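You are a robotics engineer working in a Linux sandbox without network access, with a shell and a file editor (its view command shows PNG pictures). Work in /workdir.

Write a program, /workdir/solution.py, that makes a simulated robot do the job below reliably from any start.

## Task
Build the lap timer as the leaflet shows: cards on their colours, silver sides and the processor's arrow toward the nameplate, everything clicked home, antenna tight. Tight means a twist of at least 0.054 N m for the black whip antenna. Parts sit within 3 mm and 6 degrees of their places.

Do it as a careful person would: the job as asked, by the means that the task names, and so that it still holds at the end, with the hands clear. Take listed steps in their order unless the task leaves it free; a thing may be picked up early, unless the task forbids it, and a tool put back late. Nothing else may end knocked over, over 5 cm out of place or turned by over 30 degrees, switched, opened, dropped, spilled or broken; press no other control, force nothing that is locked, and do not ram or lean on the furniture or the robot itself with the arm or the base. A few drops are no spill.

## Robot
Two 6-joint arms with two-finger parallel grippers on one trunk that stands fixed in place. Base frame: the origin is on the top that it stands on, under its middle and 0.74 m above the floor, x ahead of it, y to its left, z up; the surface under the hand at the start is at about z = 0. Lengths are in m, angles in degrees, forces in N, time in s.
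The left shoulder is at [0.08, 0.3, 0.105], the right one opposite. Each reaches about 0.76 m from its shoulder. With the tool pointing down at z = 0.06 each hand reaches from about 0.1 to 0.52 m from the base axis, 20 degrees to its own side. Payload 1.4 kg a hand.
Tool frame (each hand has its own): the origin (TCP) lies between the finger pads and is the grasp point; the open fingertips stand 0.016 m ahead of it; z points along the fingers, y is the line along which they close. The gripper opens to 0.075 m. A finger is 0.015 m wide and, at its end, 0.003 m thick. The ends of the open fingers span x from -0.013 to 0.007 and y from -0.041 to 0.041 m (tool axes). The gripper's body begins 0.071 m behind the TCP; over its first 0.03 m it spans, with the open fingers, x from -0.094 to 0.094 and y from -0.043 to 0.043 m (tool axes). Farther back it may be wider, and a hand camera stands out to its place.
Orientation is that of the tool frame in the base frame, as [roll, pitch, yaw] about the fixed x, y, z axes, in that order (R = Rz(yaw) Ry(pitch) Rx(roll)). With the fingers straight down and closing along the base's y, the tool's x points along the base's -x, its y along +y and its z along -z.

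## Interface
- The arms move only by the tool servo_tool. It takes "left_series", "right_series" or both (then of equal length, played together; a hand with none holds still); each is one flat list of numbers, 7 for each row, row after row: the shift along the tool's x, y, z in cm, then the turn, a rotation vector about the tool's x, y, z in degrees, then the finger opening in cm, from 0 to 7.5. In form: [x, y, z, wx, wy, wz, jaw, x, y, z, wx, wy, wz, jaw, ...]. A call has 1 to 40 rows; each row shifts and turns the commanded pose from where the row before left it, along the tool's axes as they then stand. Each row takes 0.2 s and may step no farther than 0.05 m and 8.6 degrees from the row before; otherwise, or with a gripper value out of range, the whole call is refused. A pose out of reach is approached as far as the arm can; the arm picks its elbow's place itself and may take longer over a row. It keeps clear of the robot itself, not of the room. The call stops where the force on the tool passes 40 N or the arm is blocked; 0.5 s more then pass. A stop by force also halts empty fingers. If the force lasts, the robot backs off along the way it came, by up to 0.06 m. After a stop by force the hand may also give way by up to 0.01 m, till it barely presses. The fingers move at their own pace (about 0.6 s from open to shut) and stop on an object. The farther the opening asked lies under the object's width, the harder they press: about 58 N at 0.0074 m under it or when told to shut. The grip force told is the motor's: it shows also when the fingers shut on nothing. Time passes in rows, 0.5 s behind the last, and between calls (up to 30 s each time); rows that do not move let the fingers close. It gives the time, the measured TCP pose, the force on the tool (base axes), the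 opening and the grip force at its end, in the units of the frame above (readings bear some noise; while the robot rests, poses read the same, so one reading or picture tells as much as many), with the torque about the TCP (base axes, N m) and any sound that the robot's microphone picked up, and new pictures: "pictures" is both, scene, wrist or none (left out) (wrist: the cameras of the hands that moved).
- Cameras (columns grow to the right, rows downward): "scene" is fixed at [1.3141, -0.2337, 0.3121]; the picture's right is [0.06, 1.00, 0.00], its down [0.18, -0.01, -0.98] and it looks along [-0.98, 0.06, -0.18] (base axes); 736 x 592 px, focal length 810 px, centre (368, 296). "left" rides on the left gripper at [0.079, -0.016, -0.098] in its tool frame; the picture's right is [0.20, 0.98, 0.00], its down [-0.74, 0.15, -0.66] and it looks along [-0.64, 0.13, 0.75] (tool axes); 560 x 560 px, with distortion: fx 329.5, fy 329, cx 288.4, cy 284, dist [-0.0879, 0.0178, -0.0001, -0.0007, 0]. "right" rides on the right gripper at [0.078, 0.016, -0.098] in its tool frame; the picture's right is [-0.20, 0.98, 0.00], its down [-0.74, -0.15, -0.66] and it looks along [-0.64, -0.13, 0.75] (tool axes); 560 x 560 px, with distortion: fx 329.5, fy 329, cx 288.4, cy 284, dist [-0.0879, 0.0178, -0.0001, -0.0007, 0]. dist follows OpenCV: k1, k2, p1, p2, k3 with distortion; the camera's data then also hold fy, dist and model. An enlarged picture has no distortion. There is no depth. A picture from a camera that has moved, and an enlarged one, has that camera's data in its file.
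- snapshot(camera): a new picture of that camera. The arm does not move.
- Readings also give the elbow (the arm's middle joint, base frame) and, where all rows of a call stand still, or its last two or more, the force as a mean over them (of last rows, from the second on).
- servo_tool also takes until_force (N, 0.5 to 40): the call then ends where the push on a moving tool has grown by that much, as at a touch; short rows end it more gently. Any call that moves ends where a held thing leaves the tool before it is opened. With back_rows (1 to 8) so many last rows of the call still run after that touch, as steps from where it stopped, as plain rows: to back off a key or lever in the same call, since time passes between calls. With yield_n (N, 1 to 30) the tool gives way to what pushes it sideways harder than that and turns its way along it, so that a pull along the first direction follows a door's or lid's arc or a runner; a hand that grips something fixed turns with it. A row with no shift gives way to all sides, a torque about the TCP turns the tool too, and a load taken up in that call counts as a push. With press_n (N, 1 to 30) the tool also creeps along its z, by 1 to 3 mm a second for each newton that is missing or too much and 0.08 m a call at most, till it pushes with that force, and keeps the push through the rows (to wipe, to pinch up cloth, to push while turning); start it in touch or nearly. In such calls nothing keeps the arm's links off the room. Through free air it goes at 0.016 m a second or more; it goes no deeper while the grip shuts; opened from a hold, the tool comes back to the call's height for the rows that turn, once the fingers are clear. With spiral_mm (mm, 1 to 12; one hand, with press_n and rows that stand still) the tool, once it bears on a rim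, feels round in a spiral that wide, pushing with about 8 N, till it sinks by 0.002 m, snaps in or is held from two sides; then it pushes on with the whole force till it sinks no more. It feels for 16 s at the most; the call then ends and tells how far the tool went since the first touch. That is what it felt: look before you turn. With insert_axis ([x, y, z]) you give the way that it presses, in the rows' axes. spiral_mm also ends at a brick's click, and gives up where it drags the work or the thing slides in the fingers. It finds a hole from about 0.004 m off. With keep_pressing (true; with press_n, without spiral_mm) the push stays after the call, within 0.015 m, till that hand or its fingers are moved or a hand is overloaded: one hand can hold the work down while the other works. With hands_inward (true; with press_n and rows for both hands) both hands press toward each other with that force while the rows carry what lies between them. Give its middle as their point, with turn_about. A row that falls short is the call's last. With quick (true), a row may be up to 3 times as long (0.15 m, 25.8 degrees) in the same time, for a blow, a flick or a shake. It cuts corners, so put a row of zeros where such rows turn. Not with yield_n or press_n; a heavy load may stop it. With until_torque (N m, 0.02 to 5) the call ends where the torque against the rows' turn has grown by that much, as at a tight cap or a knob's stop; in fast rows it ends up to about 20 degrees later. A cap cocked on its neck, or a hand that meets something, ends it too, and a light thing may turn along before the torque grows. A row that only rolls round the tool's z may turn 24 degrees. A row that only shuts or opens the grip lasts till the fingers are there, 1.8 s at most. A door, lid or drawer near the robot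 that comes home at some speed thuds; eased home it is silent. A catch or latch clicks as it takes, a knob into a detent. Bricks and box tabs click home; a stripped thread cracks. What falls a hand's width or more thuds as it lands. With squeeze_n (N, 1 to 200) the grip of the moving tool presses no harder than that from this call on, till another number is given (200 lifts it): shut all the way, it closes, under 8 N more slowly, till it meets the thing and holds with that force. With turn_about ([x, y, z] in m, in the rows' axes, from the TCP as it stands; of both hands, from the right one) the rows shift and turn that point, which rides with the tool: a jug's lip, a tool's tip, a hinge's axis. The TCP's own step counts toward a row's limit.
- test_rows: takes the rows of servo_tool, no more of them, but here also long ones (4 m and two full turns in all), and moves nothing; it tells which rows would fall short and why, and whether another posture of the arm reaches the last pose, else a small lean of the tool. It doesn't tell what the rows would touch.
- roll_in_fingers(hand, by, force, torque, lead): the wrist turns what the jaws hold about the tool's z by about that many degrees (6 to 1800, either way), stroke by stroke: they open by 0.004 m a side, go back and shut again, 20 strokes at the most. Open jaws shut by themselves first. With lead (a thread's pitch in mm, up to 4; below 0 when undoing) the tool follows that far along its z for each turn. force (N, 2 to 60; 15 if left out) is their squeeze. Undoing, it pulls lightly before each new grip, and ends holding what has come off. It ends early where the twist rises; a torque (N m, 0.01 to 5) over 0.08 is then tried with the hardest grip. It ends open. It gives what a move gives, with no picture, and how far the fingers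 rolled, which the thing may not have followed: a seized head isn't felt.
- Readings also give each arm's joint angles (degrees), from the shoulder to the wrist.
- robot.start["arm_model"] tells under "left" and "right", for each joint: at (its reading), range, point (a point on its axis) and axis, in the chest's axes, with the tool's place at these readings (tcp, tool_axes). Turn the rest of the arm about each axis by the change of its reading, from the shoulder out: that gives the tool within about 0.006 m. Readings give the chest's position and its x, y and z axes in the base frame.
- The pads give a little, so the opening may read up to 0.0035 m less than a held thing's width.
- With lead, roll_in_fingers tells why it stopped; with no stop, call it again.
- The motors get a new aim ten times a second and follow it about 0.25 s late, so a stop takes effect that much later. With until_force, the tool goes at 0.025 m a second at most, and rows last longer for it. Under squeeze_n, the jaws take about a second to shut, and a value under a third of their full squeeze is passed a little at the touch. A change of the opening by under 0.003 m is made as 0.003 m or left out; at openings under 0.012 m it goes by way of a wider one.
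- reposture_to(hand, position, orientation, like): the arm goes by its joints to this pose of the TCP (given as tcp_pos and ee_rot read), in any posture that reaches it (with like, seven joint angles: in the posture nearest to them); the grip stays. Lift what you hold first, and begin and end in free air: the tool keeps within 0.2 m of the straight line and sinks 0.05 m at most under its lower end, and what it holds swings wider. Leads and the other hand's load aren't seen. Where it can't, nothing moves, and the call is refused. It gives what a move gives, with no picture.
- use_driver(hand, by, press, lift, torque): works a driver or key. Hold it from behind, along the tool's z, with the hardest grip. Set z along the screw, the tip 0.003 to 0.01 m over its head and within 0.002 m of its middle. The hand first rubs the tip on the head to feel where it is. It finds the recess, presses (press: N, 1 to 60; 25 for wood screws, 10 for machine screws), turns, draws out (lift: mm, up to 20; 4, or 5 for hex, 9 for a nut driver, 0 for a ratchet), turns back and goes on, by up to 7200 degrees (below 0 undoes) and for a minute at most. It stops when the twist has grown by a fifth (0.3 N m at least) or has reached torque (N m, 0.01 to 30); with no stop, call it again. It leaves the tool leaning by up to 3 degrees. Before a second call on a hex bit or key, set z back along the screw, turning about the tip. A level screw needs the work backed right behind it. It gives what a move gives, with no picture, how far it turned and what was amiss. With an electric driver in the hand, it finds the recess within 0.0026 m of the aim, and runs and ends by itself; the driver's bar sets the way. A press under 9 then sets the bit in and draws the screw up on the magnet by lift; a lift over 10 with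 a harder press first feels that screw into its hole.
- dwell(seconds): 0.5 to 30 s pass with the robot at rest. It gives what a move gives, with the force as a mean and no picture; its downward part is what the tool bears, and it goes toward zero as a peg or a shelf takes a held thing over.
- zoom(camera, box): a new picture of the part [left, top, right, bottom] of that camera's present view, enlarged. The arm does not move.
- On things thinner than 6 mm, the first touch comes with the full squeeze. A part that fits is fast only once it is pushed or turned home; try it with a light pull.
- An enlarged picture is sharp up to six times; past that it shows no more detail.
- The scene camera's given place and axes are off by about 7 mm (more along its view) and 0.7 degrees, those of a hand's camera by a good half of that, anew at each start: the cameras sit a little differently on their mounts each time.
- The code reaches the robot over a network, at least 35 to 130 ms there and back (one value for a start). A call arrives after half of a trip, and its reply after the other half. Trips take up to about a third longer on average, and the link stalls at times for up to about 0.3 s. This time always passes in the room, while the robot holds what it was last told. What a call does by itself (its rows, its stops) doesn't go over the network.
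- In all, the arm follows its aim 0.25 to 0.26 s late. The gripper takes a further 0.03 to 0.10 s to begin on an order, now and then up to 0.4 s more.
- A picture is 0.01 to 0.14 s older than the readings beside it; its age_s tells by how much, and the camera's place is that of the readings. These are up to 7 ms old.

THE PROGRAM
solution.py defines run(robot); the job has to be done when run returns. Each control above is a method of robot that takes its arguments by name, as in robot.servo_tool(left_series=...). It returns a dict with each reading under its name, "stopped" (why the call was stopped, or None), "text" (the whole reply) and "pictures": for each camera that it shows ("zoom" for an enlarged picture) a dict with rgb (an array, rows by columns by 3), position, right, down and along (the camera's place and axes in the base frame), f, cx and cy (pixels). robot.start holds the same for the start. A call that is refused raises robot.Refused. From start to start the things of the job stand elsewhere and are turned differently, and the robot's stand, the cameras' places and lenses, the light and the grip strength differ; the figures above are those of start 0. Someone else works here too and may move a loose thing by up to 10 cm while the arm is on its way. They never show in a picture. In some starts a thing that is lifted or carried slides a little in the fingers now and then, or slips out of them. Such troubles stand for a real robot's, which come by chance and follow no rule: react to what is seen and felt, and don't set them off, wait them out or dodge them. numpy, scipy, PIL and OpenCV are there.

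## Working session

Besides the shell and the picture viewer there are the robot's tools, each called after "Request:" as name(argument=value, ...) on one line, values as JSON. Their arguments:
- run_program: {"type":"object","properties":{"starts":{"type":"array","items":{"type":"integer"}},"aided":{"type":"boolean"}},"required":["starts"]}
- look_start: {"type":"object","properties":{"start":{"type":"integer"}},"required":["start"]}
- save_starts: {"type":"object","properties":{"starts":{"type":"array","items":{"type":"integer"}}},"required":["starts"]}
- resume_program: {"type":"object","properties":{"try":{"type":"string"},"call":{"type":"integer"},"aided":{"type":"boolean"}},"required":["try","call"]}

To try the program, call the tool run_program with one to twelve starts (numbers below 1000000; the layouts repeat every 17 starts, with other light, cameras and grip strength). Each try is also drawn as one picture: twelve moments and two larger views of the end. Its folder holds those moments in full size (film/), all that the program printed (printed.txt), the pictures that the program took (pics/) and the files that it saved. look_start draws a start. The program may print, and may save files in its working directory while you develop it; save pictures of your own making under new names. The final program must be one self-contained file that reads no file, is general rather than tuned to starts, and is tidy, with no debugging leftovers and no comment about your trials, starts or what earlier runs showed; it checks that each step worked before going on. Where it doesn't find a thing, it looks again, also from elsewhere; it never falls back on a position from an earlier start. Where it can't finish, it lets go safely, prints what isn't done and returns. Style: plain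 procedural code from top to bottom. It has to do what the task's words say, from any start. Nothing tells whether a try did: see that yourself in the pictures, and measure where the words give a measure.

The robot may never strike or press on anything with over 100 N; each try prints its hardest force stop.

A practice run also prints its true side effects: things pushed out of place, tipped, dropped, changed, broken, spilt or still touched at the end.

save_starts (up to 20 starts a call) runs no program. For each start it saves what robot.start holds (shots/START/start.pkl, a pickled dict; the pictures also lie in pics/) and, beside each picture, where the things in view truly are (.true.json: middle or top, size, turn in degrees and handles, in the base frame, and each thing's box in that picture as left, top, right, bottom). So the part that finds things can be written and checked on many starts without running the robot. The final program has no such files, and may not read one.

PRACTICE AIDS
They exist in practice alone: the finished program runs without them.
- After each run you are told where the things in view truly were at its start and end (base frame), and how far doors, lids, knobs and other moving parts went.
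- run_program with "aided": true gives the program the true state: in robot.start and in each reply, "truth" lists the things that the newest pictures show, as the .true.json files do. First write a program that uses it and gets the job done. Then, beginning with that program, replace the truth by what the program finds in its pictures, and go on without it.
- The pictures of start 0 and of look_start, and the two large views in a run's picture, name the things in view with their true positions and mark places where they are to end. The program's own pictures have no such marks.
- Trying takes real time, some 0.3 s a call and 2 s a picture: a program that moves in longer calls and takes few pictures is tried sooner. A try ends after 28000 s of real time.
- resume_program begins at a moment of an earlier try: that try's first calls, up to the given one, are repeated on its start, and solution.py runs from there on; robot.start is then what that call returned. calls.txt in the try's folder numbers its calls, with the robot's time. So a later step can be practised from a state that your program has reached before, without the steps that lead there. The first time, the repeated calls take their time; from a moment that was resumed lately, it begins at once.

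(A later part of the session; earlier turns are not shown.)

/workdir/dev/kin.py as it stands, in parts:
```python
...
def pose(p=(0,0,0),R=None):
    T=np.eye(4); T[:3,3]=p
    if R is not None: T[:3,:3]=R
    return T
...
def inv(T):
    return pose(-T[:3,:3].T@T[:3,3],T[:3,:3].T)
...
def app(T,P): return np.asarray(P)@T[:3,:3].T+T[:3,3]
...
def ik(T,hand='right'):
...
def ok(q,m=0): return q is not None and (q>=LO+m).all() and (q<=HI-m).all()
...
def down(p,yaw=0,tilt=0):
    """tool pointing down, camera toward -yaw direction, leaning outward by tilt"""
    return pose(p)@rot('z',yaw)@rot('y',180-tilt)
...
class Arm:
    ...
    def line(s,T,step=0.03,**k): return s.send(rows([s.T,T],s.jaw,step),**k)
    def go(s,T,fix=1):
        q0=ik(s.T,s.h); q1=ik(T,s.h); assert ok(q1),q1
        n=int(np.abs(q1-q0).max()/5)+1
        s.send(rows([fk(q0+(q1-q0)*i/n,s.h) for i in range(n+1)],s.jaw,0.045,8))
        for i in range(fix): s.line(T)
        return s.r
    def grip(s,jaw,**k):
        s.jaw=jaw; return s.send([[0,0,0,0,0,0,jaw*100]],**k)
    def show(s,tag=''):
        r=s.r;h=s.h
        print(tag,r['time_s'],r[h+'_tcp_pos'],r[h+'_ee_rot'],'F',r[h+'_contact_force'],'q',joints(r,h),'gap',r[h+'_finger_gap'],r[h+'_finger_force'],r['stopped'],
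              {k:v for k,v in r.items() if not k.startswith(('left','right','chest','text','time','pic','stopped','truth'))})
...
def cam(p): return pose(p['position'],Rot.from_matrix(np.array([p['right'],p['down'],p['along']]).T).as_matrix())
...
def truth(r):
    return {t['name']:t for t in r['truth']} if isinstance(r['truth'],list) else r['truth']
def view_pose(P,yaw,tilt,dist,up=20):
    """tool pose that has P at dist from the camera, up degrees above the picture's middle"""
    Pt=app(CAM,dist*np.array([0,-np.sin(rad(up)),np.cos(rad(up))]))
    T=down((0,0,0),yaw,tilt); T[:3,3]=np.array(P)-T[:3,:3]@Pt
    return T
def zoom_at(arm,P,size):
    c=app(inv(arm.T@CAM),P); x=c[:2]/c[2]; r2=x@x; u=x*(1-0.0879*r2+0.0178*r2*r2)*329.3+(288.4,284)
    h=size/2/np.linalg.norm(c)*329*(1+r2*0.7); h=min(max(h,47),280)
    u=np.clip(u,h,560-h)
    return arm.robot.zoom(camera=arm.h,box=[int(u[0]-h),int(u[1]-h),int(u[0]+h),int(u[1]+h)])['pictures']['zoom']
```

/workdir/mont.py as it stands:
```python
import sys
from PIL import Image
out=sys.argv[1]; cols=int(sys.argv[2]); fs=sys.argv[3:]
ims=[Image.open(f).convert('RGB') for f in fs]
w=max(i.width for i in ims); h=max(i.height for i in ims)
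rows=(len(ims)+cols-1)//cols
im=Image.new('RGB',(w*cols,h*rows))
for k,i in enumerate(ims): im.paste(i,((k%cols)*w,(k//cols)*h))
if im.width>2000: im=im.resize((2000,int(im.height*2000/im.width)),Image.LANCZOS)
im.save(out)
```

View /workdir/pics/a.png

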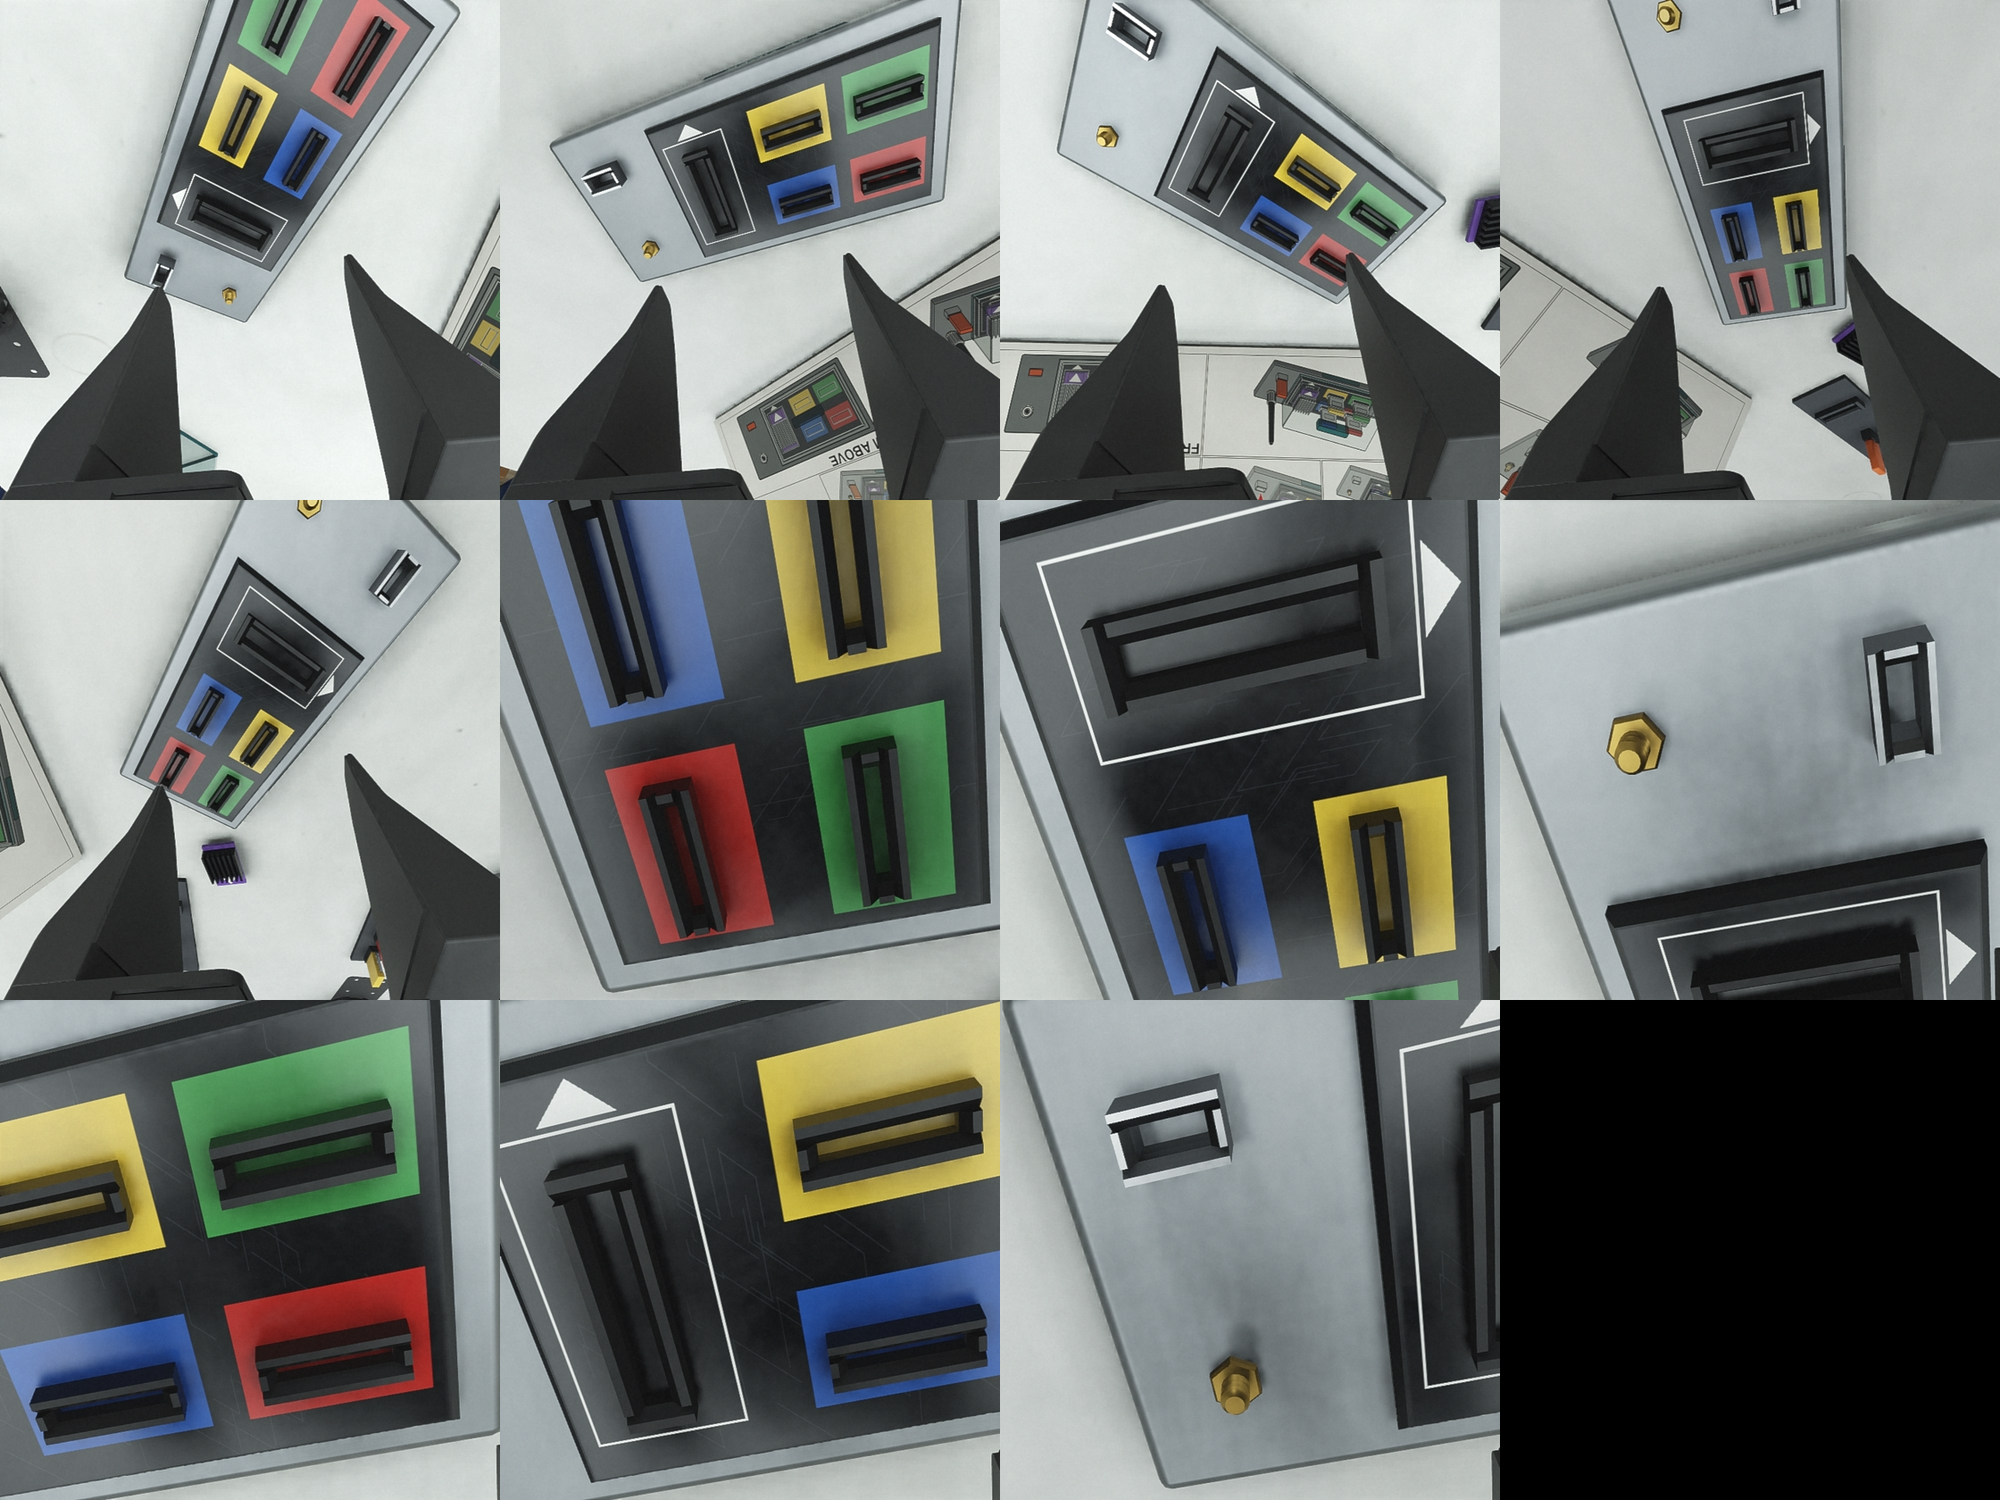

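View /workdir/pics/b.png

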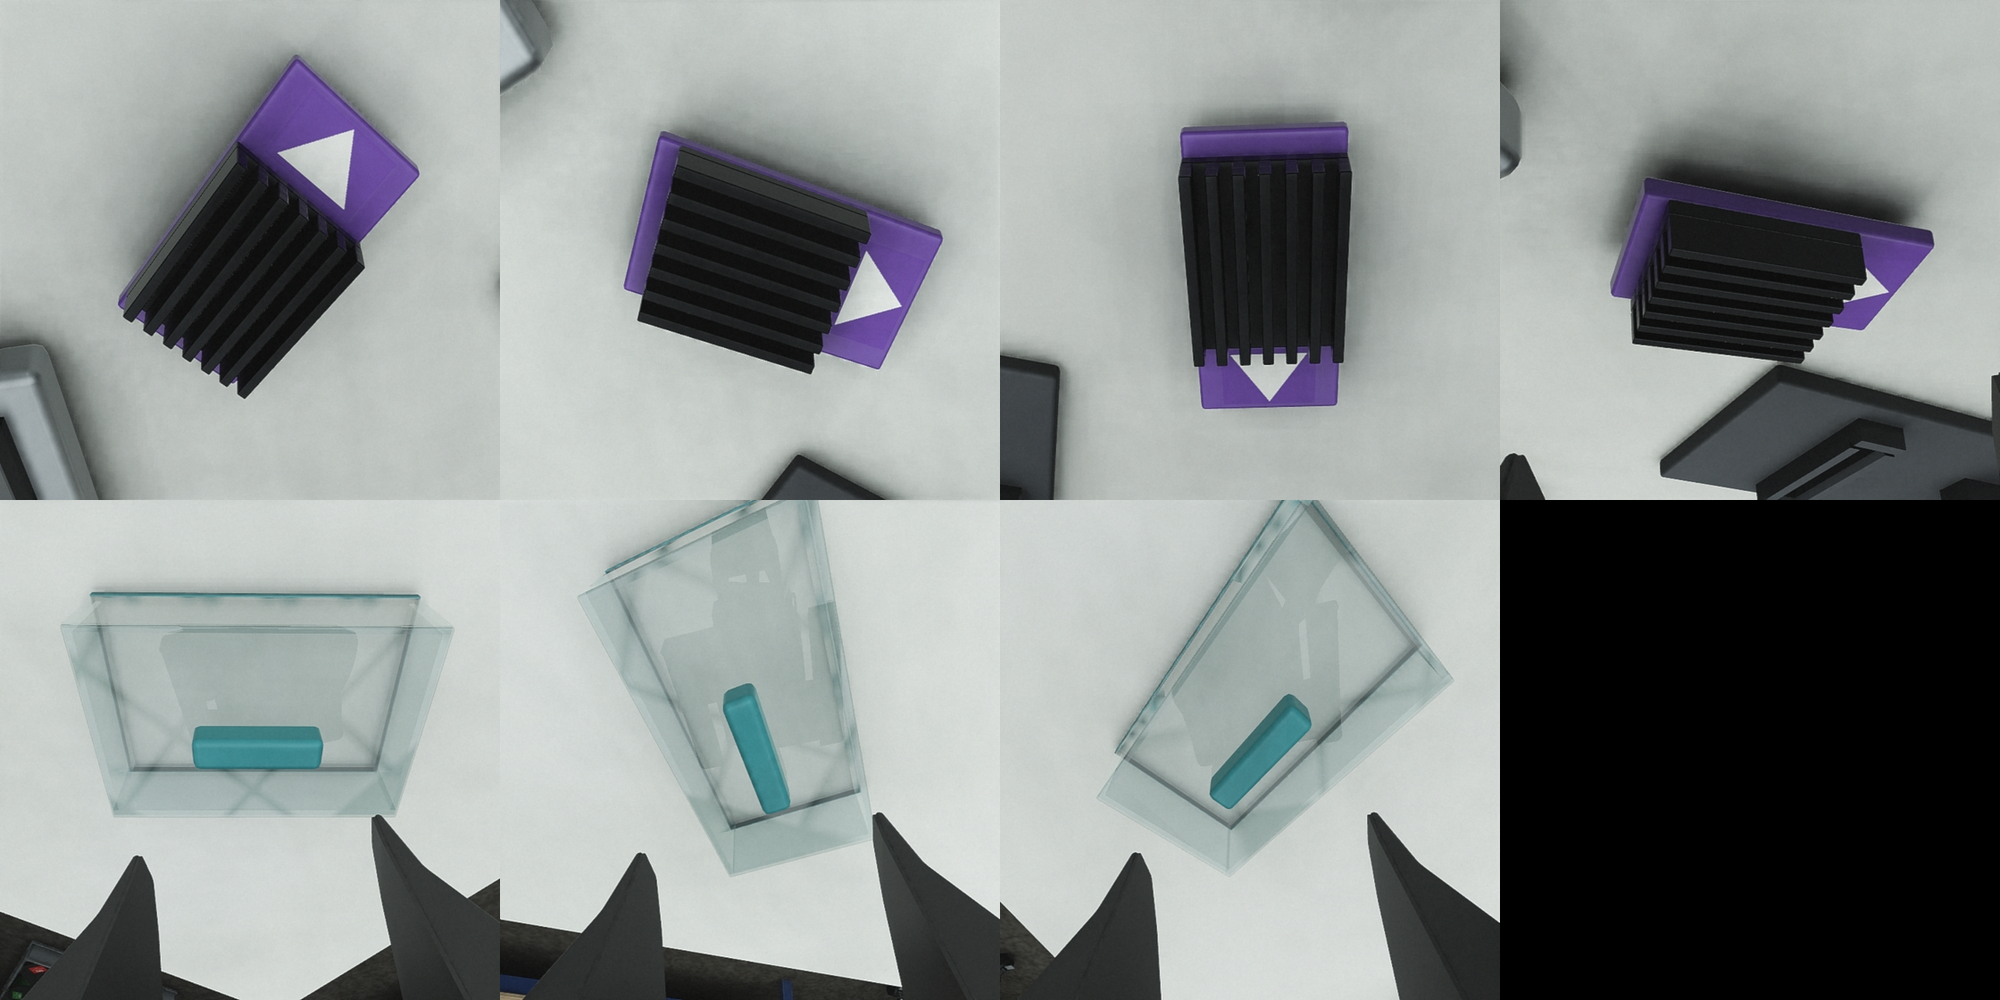

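```bash
cd /workdir; cat > solution.py <<'E'
import sys; sys.path.insert(0,'/workdir/dev')
from kin import *
def run(robot):
    tr=truth(robot.start)
    a=Arm(robot)
    def look(P,yaw,tilt,dist,size,up=22):
        T=view_pose(P,yaw,tilt,dist,up); q=ik(T)
        if not ok(q,1): print('skip',P,yaw); return
        a.go(T); zoom_at(a,P,size)
    def szoom(P,size):
        p=robot.start['pictures']['scene']; c=app(inv(cam(p)),P); u=c[:2]/c[2]*p['f']+(p['cx'],p['cy']); h=max(size/2/c[2]*p['f'],50)
        robot.zoom(camera='scene',box=[int(u[0]-h*1.24),int(u[1]-h),int(u[0]+h*1.24),int(u[1]+h)])
    C=np.array(tr['green receiver card']['centre'])
    for yaw in (0,45,90,135):
        look(C,yaw,10,0.19,0.2); zoom_at(a,C,0.06)
    look(C,90,35,0.17,0.06,16)
    S=np.array(tr['orange log stick']['centre']); A=np.array(tr['black whip antenna']['centre'])
    a.go(down((0.33,-0.15,0.16),45,15))
    look(S,60,25,0.24,0.22,18);  zoom_at(a,S,0.07); zoom_at(a,A,0.13)
    look(S,100,30,0.24,0.22,18);  zoom_at(a,S,0.07); zoom_at(a,A,0.13)
    for j in (0.075,0.04,0.02,0.0):
        a.grip(j); a.show(); robot.zoom(camera='right',box=[140,160,440,460])
    a.grip(0.03)
    a.go(down((0.33,-0.15,0.16),45,15))
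    yw=tr['green receiver card']['yaw']
    a.go(down(C+(0,0,0.07),yw)); a.go(down(C+(0,0,0.035),yw)); a.show()
    robot.zoom(camera='right',box=[140,100,440,400]); szoom(C+(0,0,0.03),0.1)
E
```

```text
(no output)
```

Request:
run_program(starts=[4], aided=true)

```text
start 4: the program ran to its end; ended at 41 s after 48 calls; force stops 0; side effects: none; picture: runs/006_start4/film.png
truly, at the start (base frame, m): timer base middle [0.552, -0.232, 0.015], turned -110.0 degrees; red receiver card middle [0.275, -0.204, 0.025], turned 2.0 degrees; blue receiver card middle [0.375, -0.201, 0.025], turned 2.0 degrees; green receiver card middle [0.325, -0.202, 0.025], turned 2.0 degrees; yellow receiver card middle [0.225, -0.205, 0.025], turned 2.0 degrees; purple processor board middle [0.506, -0.057, 0.01], turned 84.0 degrees; clear cover middle [0.774, -0.128, 0.035], turned -49.0 degrees; orange log stick middle [0.33, -0.011, 0.03], turned -12.0 degrees; black whip antenna middle [0.268, 0.003, 0.059], turned 78.0 degrees; receiver stand middle [0.3, -0.203, 0.007], turned 2.0 degrees; hex driver middle [0.126, 0.48, 0.009], turned -179.0 degrees; hex driver middle [0.126, 0.52, 0.009], turned 180.0 degrees; hex driver middle [0.126, 0.56, 0.009], turned 180.0 degrees; leaflet middle [0.53, 0.229, 0.133], turned -2.0 degrees; small parts stand middle [0.334, -0.012, 0.009], turned -12.0 degrees
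truly, at the end (base frame, m): timer base middle [0.552, -0.232, 0.015], turned -110.0 degrees; red receiver card middle [0.275, -0.204, 0.025], turned 2.0 degrees; blue receiver card middle [0.375, -0.201, 0.025], turned 2.0 degrees; green receiver card middle [0.325, -0.202, 0.025], turned 2.0 degrees; yellow receiver card middle [0.225, -0.205, 0.025], turned 2.0 degrees; purple processor board middle [0.506, -0.057, 0.01], turned 84.0 degrees; clear cover middle [0.774, -0.128, 0.035], turned -49.0 degrees; orange log stick middle [0.33, -0.011, 0.03], turned -12.0 degrees; black whip antenna middle [0.268, 0.003, 0.059], turned 78.0 degrees; receiver stand middle [0.3, -0.203, 0.007], turned 2.0 degrees; small parts stand middle [0.334, -0.012, 0.009], turned -12.0 degrees; hex driver middle [0.126, 0.48, 0.009], turned -179.0 degrees; hex driver middle [0.126, 0.52, 0.009], turned 180.0 degrees; hex driver middle [0.126, 0.56, 0.009], turned 180.0 degrees; leaflet middle [0.53, 0.229, 0.133], turned -2.0 degrees
truly, parts that move: electric screwdriver chuck turns from 0 (shut) to 360 (open) degrees: -0 at the start, -0 to -0 on the way, -0 at the end
 28.3 [0.3397, -0.0824, 0.1299] [-180.0, 30.2, -79.7] F [-1.7, -0.6, -0.8] q [ 30.9  10.6  92.3  65.5  61.9 -66.5] gap 0.075 0.1 None {}
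 29.5 [0.3401, -0.0825, 0.1299] [-179.9, 30.3, -79.7] F [-1.3, 0.6, 0.2] q [ 30.9  10.6  92.3  65.4  61.9 -66.5] gap 0.04 0.1 None {}
 30.6 [0.34, -0.0827, 0.1296] [-179.9, 30.3, -79.7] F [0.2, 1.0, 0.5] q [ 30.9  10.6  92.3  65.4  61.9 -66.5] gap 0.0201 0.1 None {}
 32.0 [0.3401, -0.0828, 0.1297] [-179.9, 30.3, -79.7] F [-0.6, 0.9, 0.3] q [ 30.9  10.6  92.3  65.4  61.9 -66.5] gap 0.0 39.8 None {}
 41.1 [0.3251, -0.2015, 0.0602] [-180.0, 0.0, -178.2] F [0.1, 0.2, 0.6] q [ 17.9  13.2 104.7  62.1  90.   16.1] gap 0.0301 0.0 None {}
```

```bash
cd /workdir; cd runs/006_start4/pics; ls *zoom*.png | tr '\n' ' '; python3 /workdir/mont.py /workdir/pics/a.png 4 $(ls *zoom*.png | head -12); python3 /workdir/mont.py /workdir/pics/b.png 4 $(ls *zoom*.png | tail -n +13 | head -8)
```

```text
003_zoom.png 004_zoom.png 008_zoom.png 009_zoom.png 012_zoom.png 013_zoom.png 017_zoom.png 018_zoom.png 021_zoom.png 027_zoom.png 028_zoom.png 029_zoom.png 033_zoom.png 034_zoom.png 035_zoom.png 037_zoom.png 039_zoom.png 041_zoom.png 044_zoom.png 053_zoom.png 054_zoom.png 
```

View /workdir/pics/a.png

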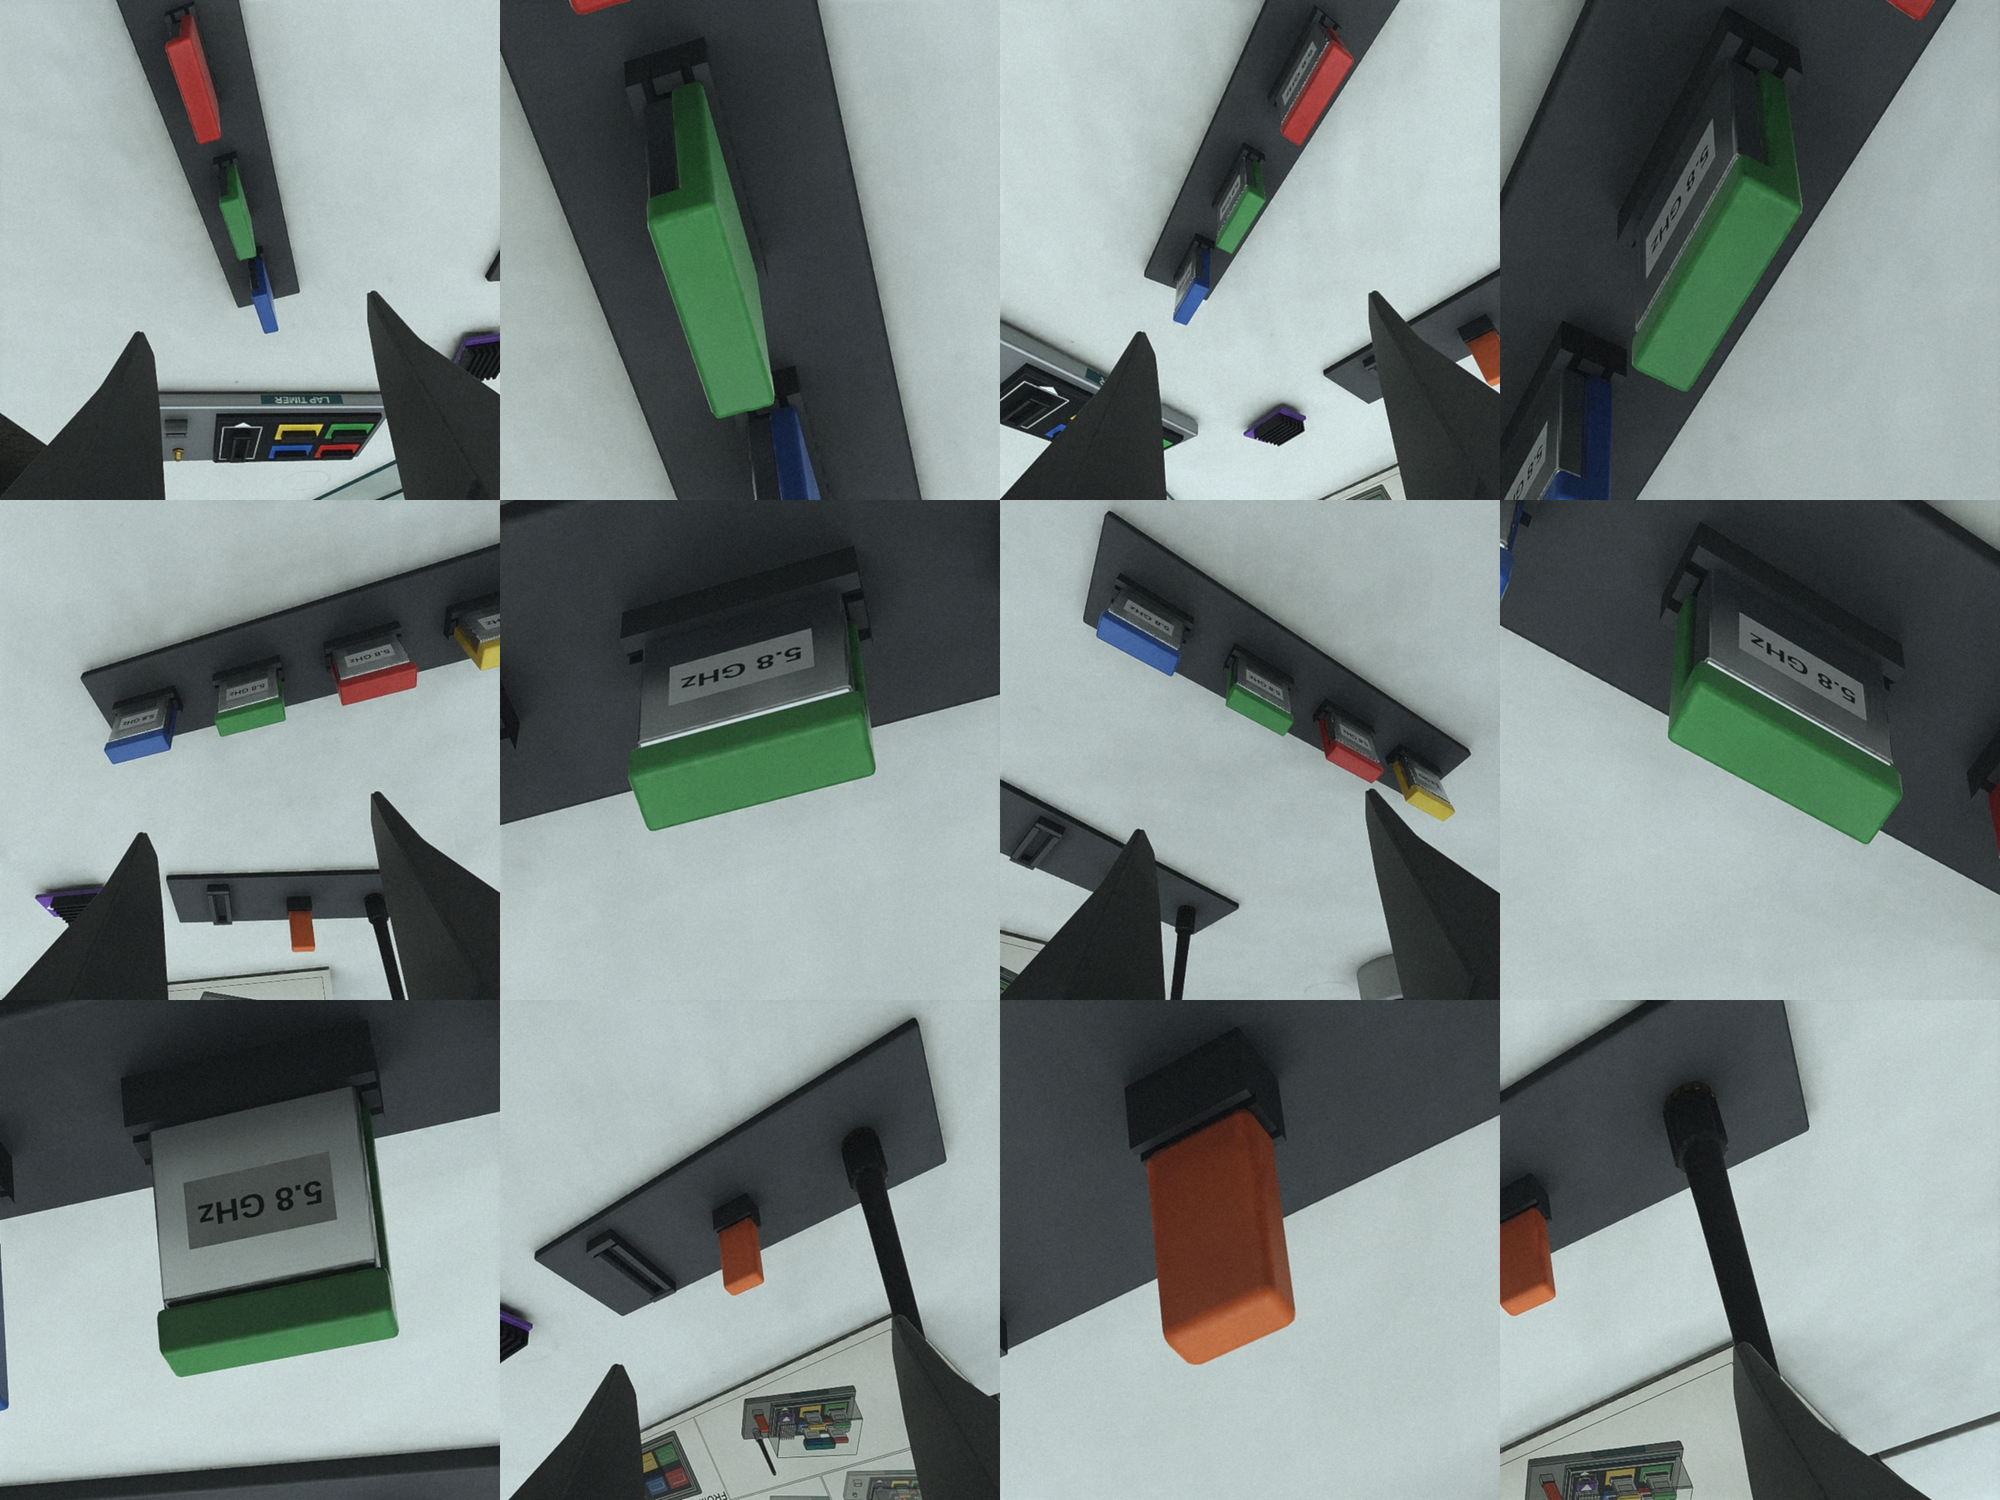

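View /workdir/pics/b.png

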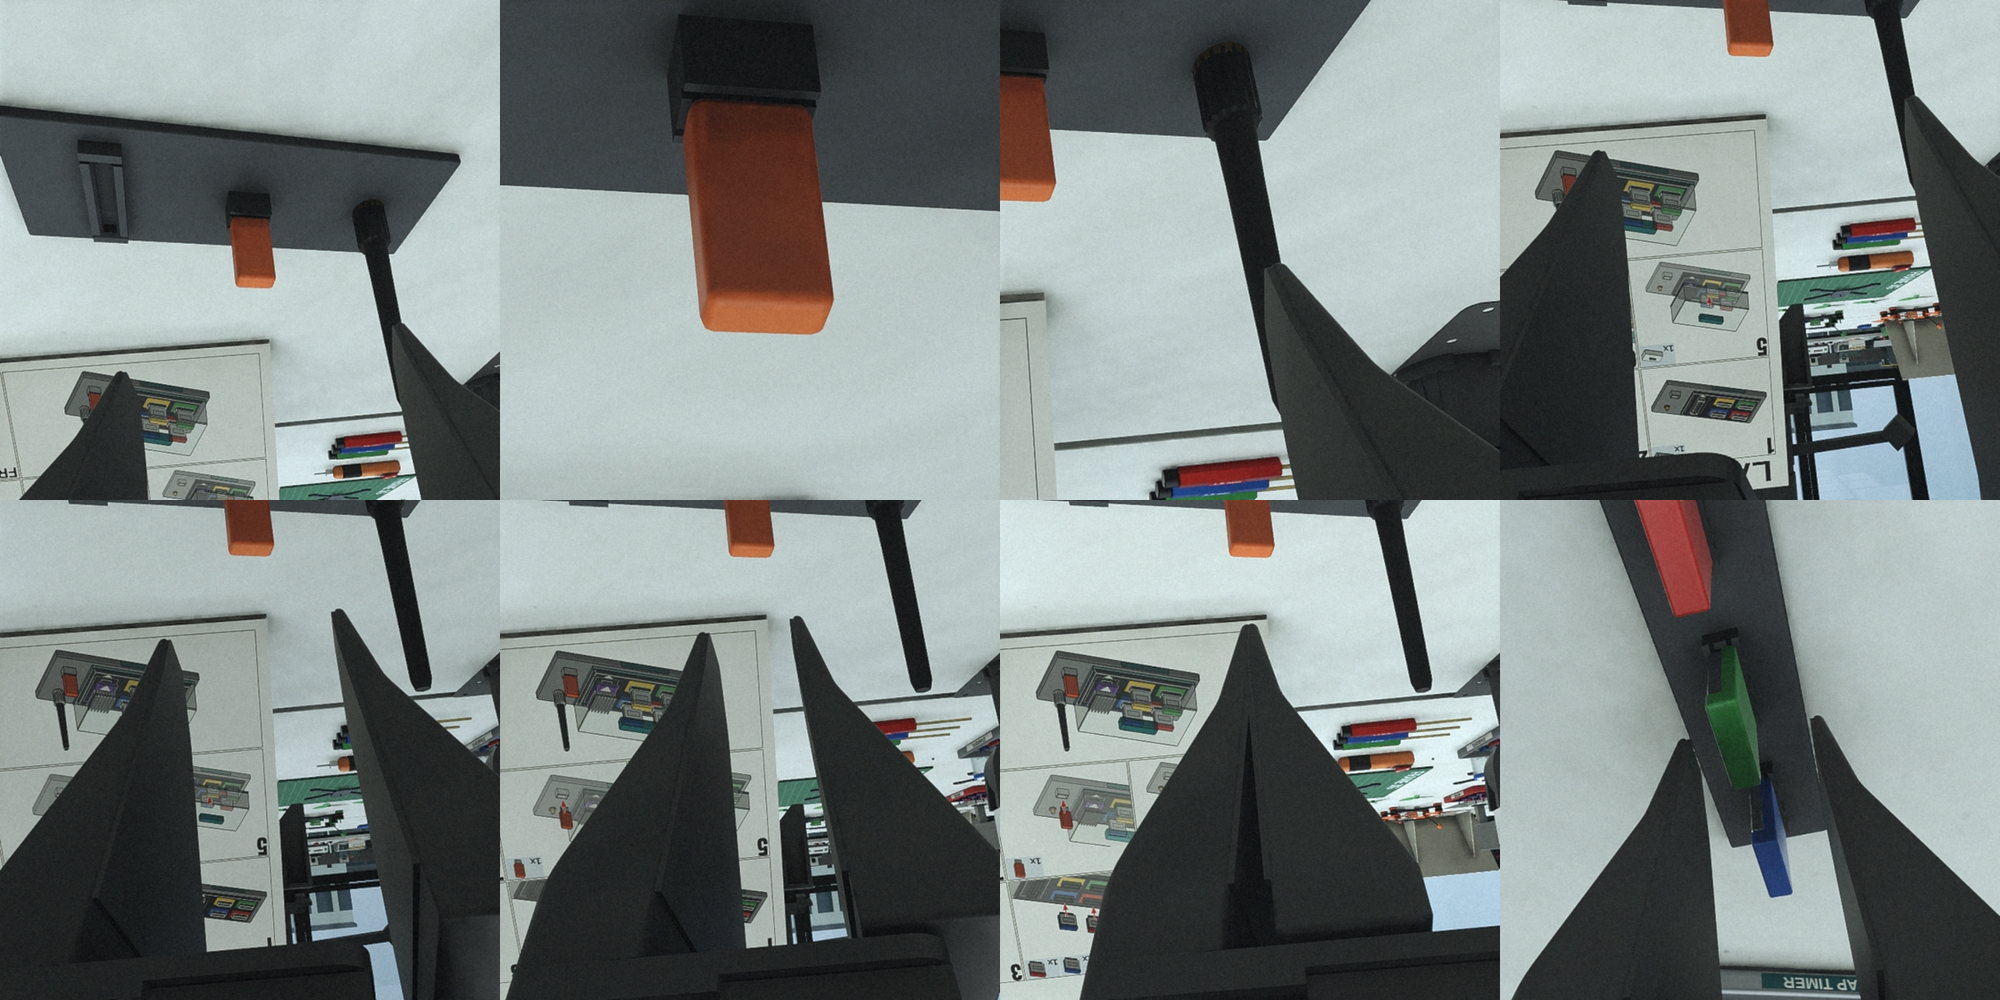

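```bash
cd /workdir; cat > dev/util.py <<'E'
import json, glob, os, numpy as np, cv2
from PIL import Image
def load(path):
    p=json.load(open(path[:-4]+'.json')); p={k:(np.array(v) if isinstance(v,list) else v) for k,v in p.items()}
    p['rgb']=np.array(Image.open(path).convert('RGB')); return p
def zooms(run): return [load(f) for f in sorted(glob.glob(f'/workdir/runs/{run}*/pics/*zoom.png'))]
def sheet(ims,cols,out,width=2000):
    h=max(i.shape[0] for i in ims); w=max(i.shape[1] for i in ims); rows=-(-len(ims)//cols)
    S=np.zeros((rows*h,cols*w,3),np.uint8)
    for k,i in enumerate(ims): S[k//cols*h:k//cols*h+i.shape[0],k%cols*w:k%cols*w+i.shape[1]]=i
    if S.shape[1]>width: S=cv2.resize(S,None,fx=width/S.shape[1],fy=width/S.shape[1],interpolation=cv2.INTER_AREA)
    Image.fromarray(S).save(out)
E
cat > dev/m1.py <<'E'
from util import *; from kin import *
Z=zooms('005'); B=pose((0.288,-0.185,0))@rot('z',-114)
ims=[]
for i in (1,2):
    p=Z[i]; M=inv(cam(p))@B; K=np.array([[p['f'],0,p['cx']],[0,p['f'],p['cy']],[0,0,1]])
    s=1/6000; S=np.array([[s,0,-0.12],[0,-s,0.06],[0,0,0.019],[0,0,1]])
    im=cv2.warpPerspective(p['rgb'],K@M[:3]@S,(1440,720),flags=cv2.WARP_INVERSE_MAP|cv2.INTER_CUBIC)
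    for x in range(-120,121,10):
        cv2.line(im,((x+120)*6,0),((x+120)*6,720),(0,255,255),1); cv2.putText(im,str(x),((x+120)*6+2,12),0,0.4,(255,0,0))
    for y in range(-60,61,10):
        cv2.line(im,(0,(60-y)*6),(1440,(60-y)*6),(0,255,255),1); cv2.putText(im,str(y),(2,(60-y)*6-2),0,0.4,(255,0,0))
    ims.append(im)
sheet(ims,1,'/workdir/pics/a.png',1200)
E
cd dev; python3 m1.py
```

```text
(no output)
```

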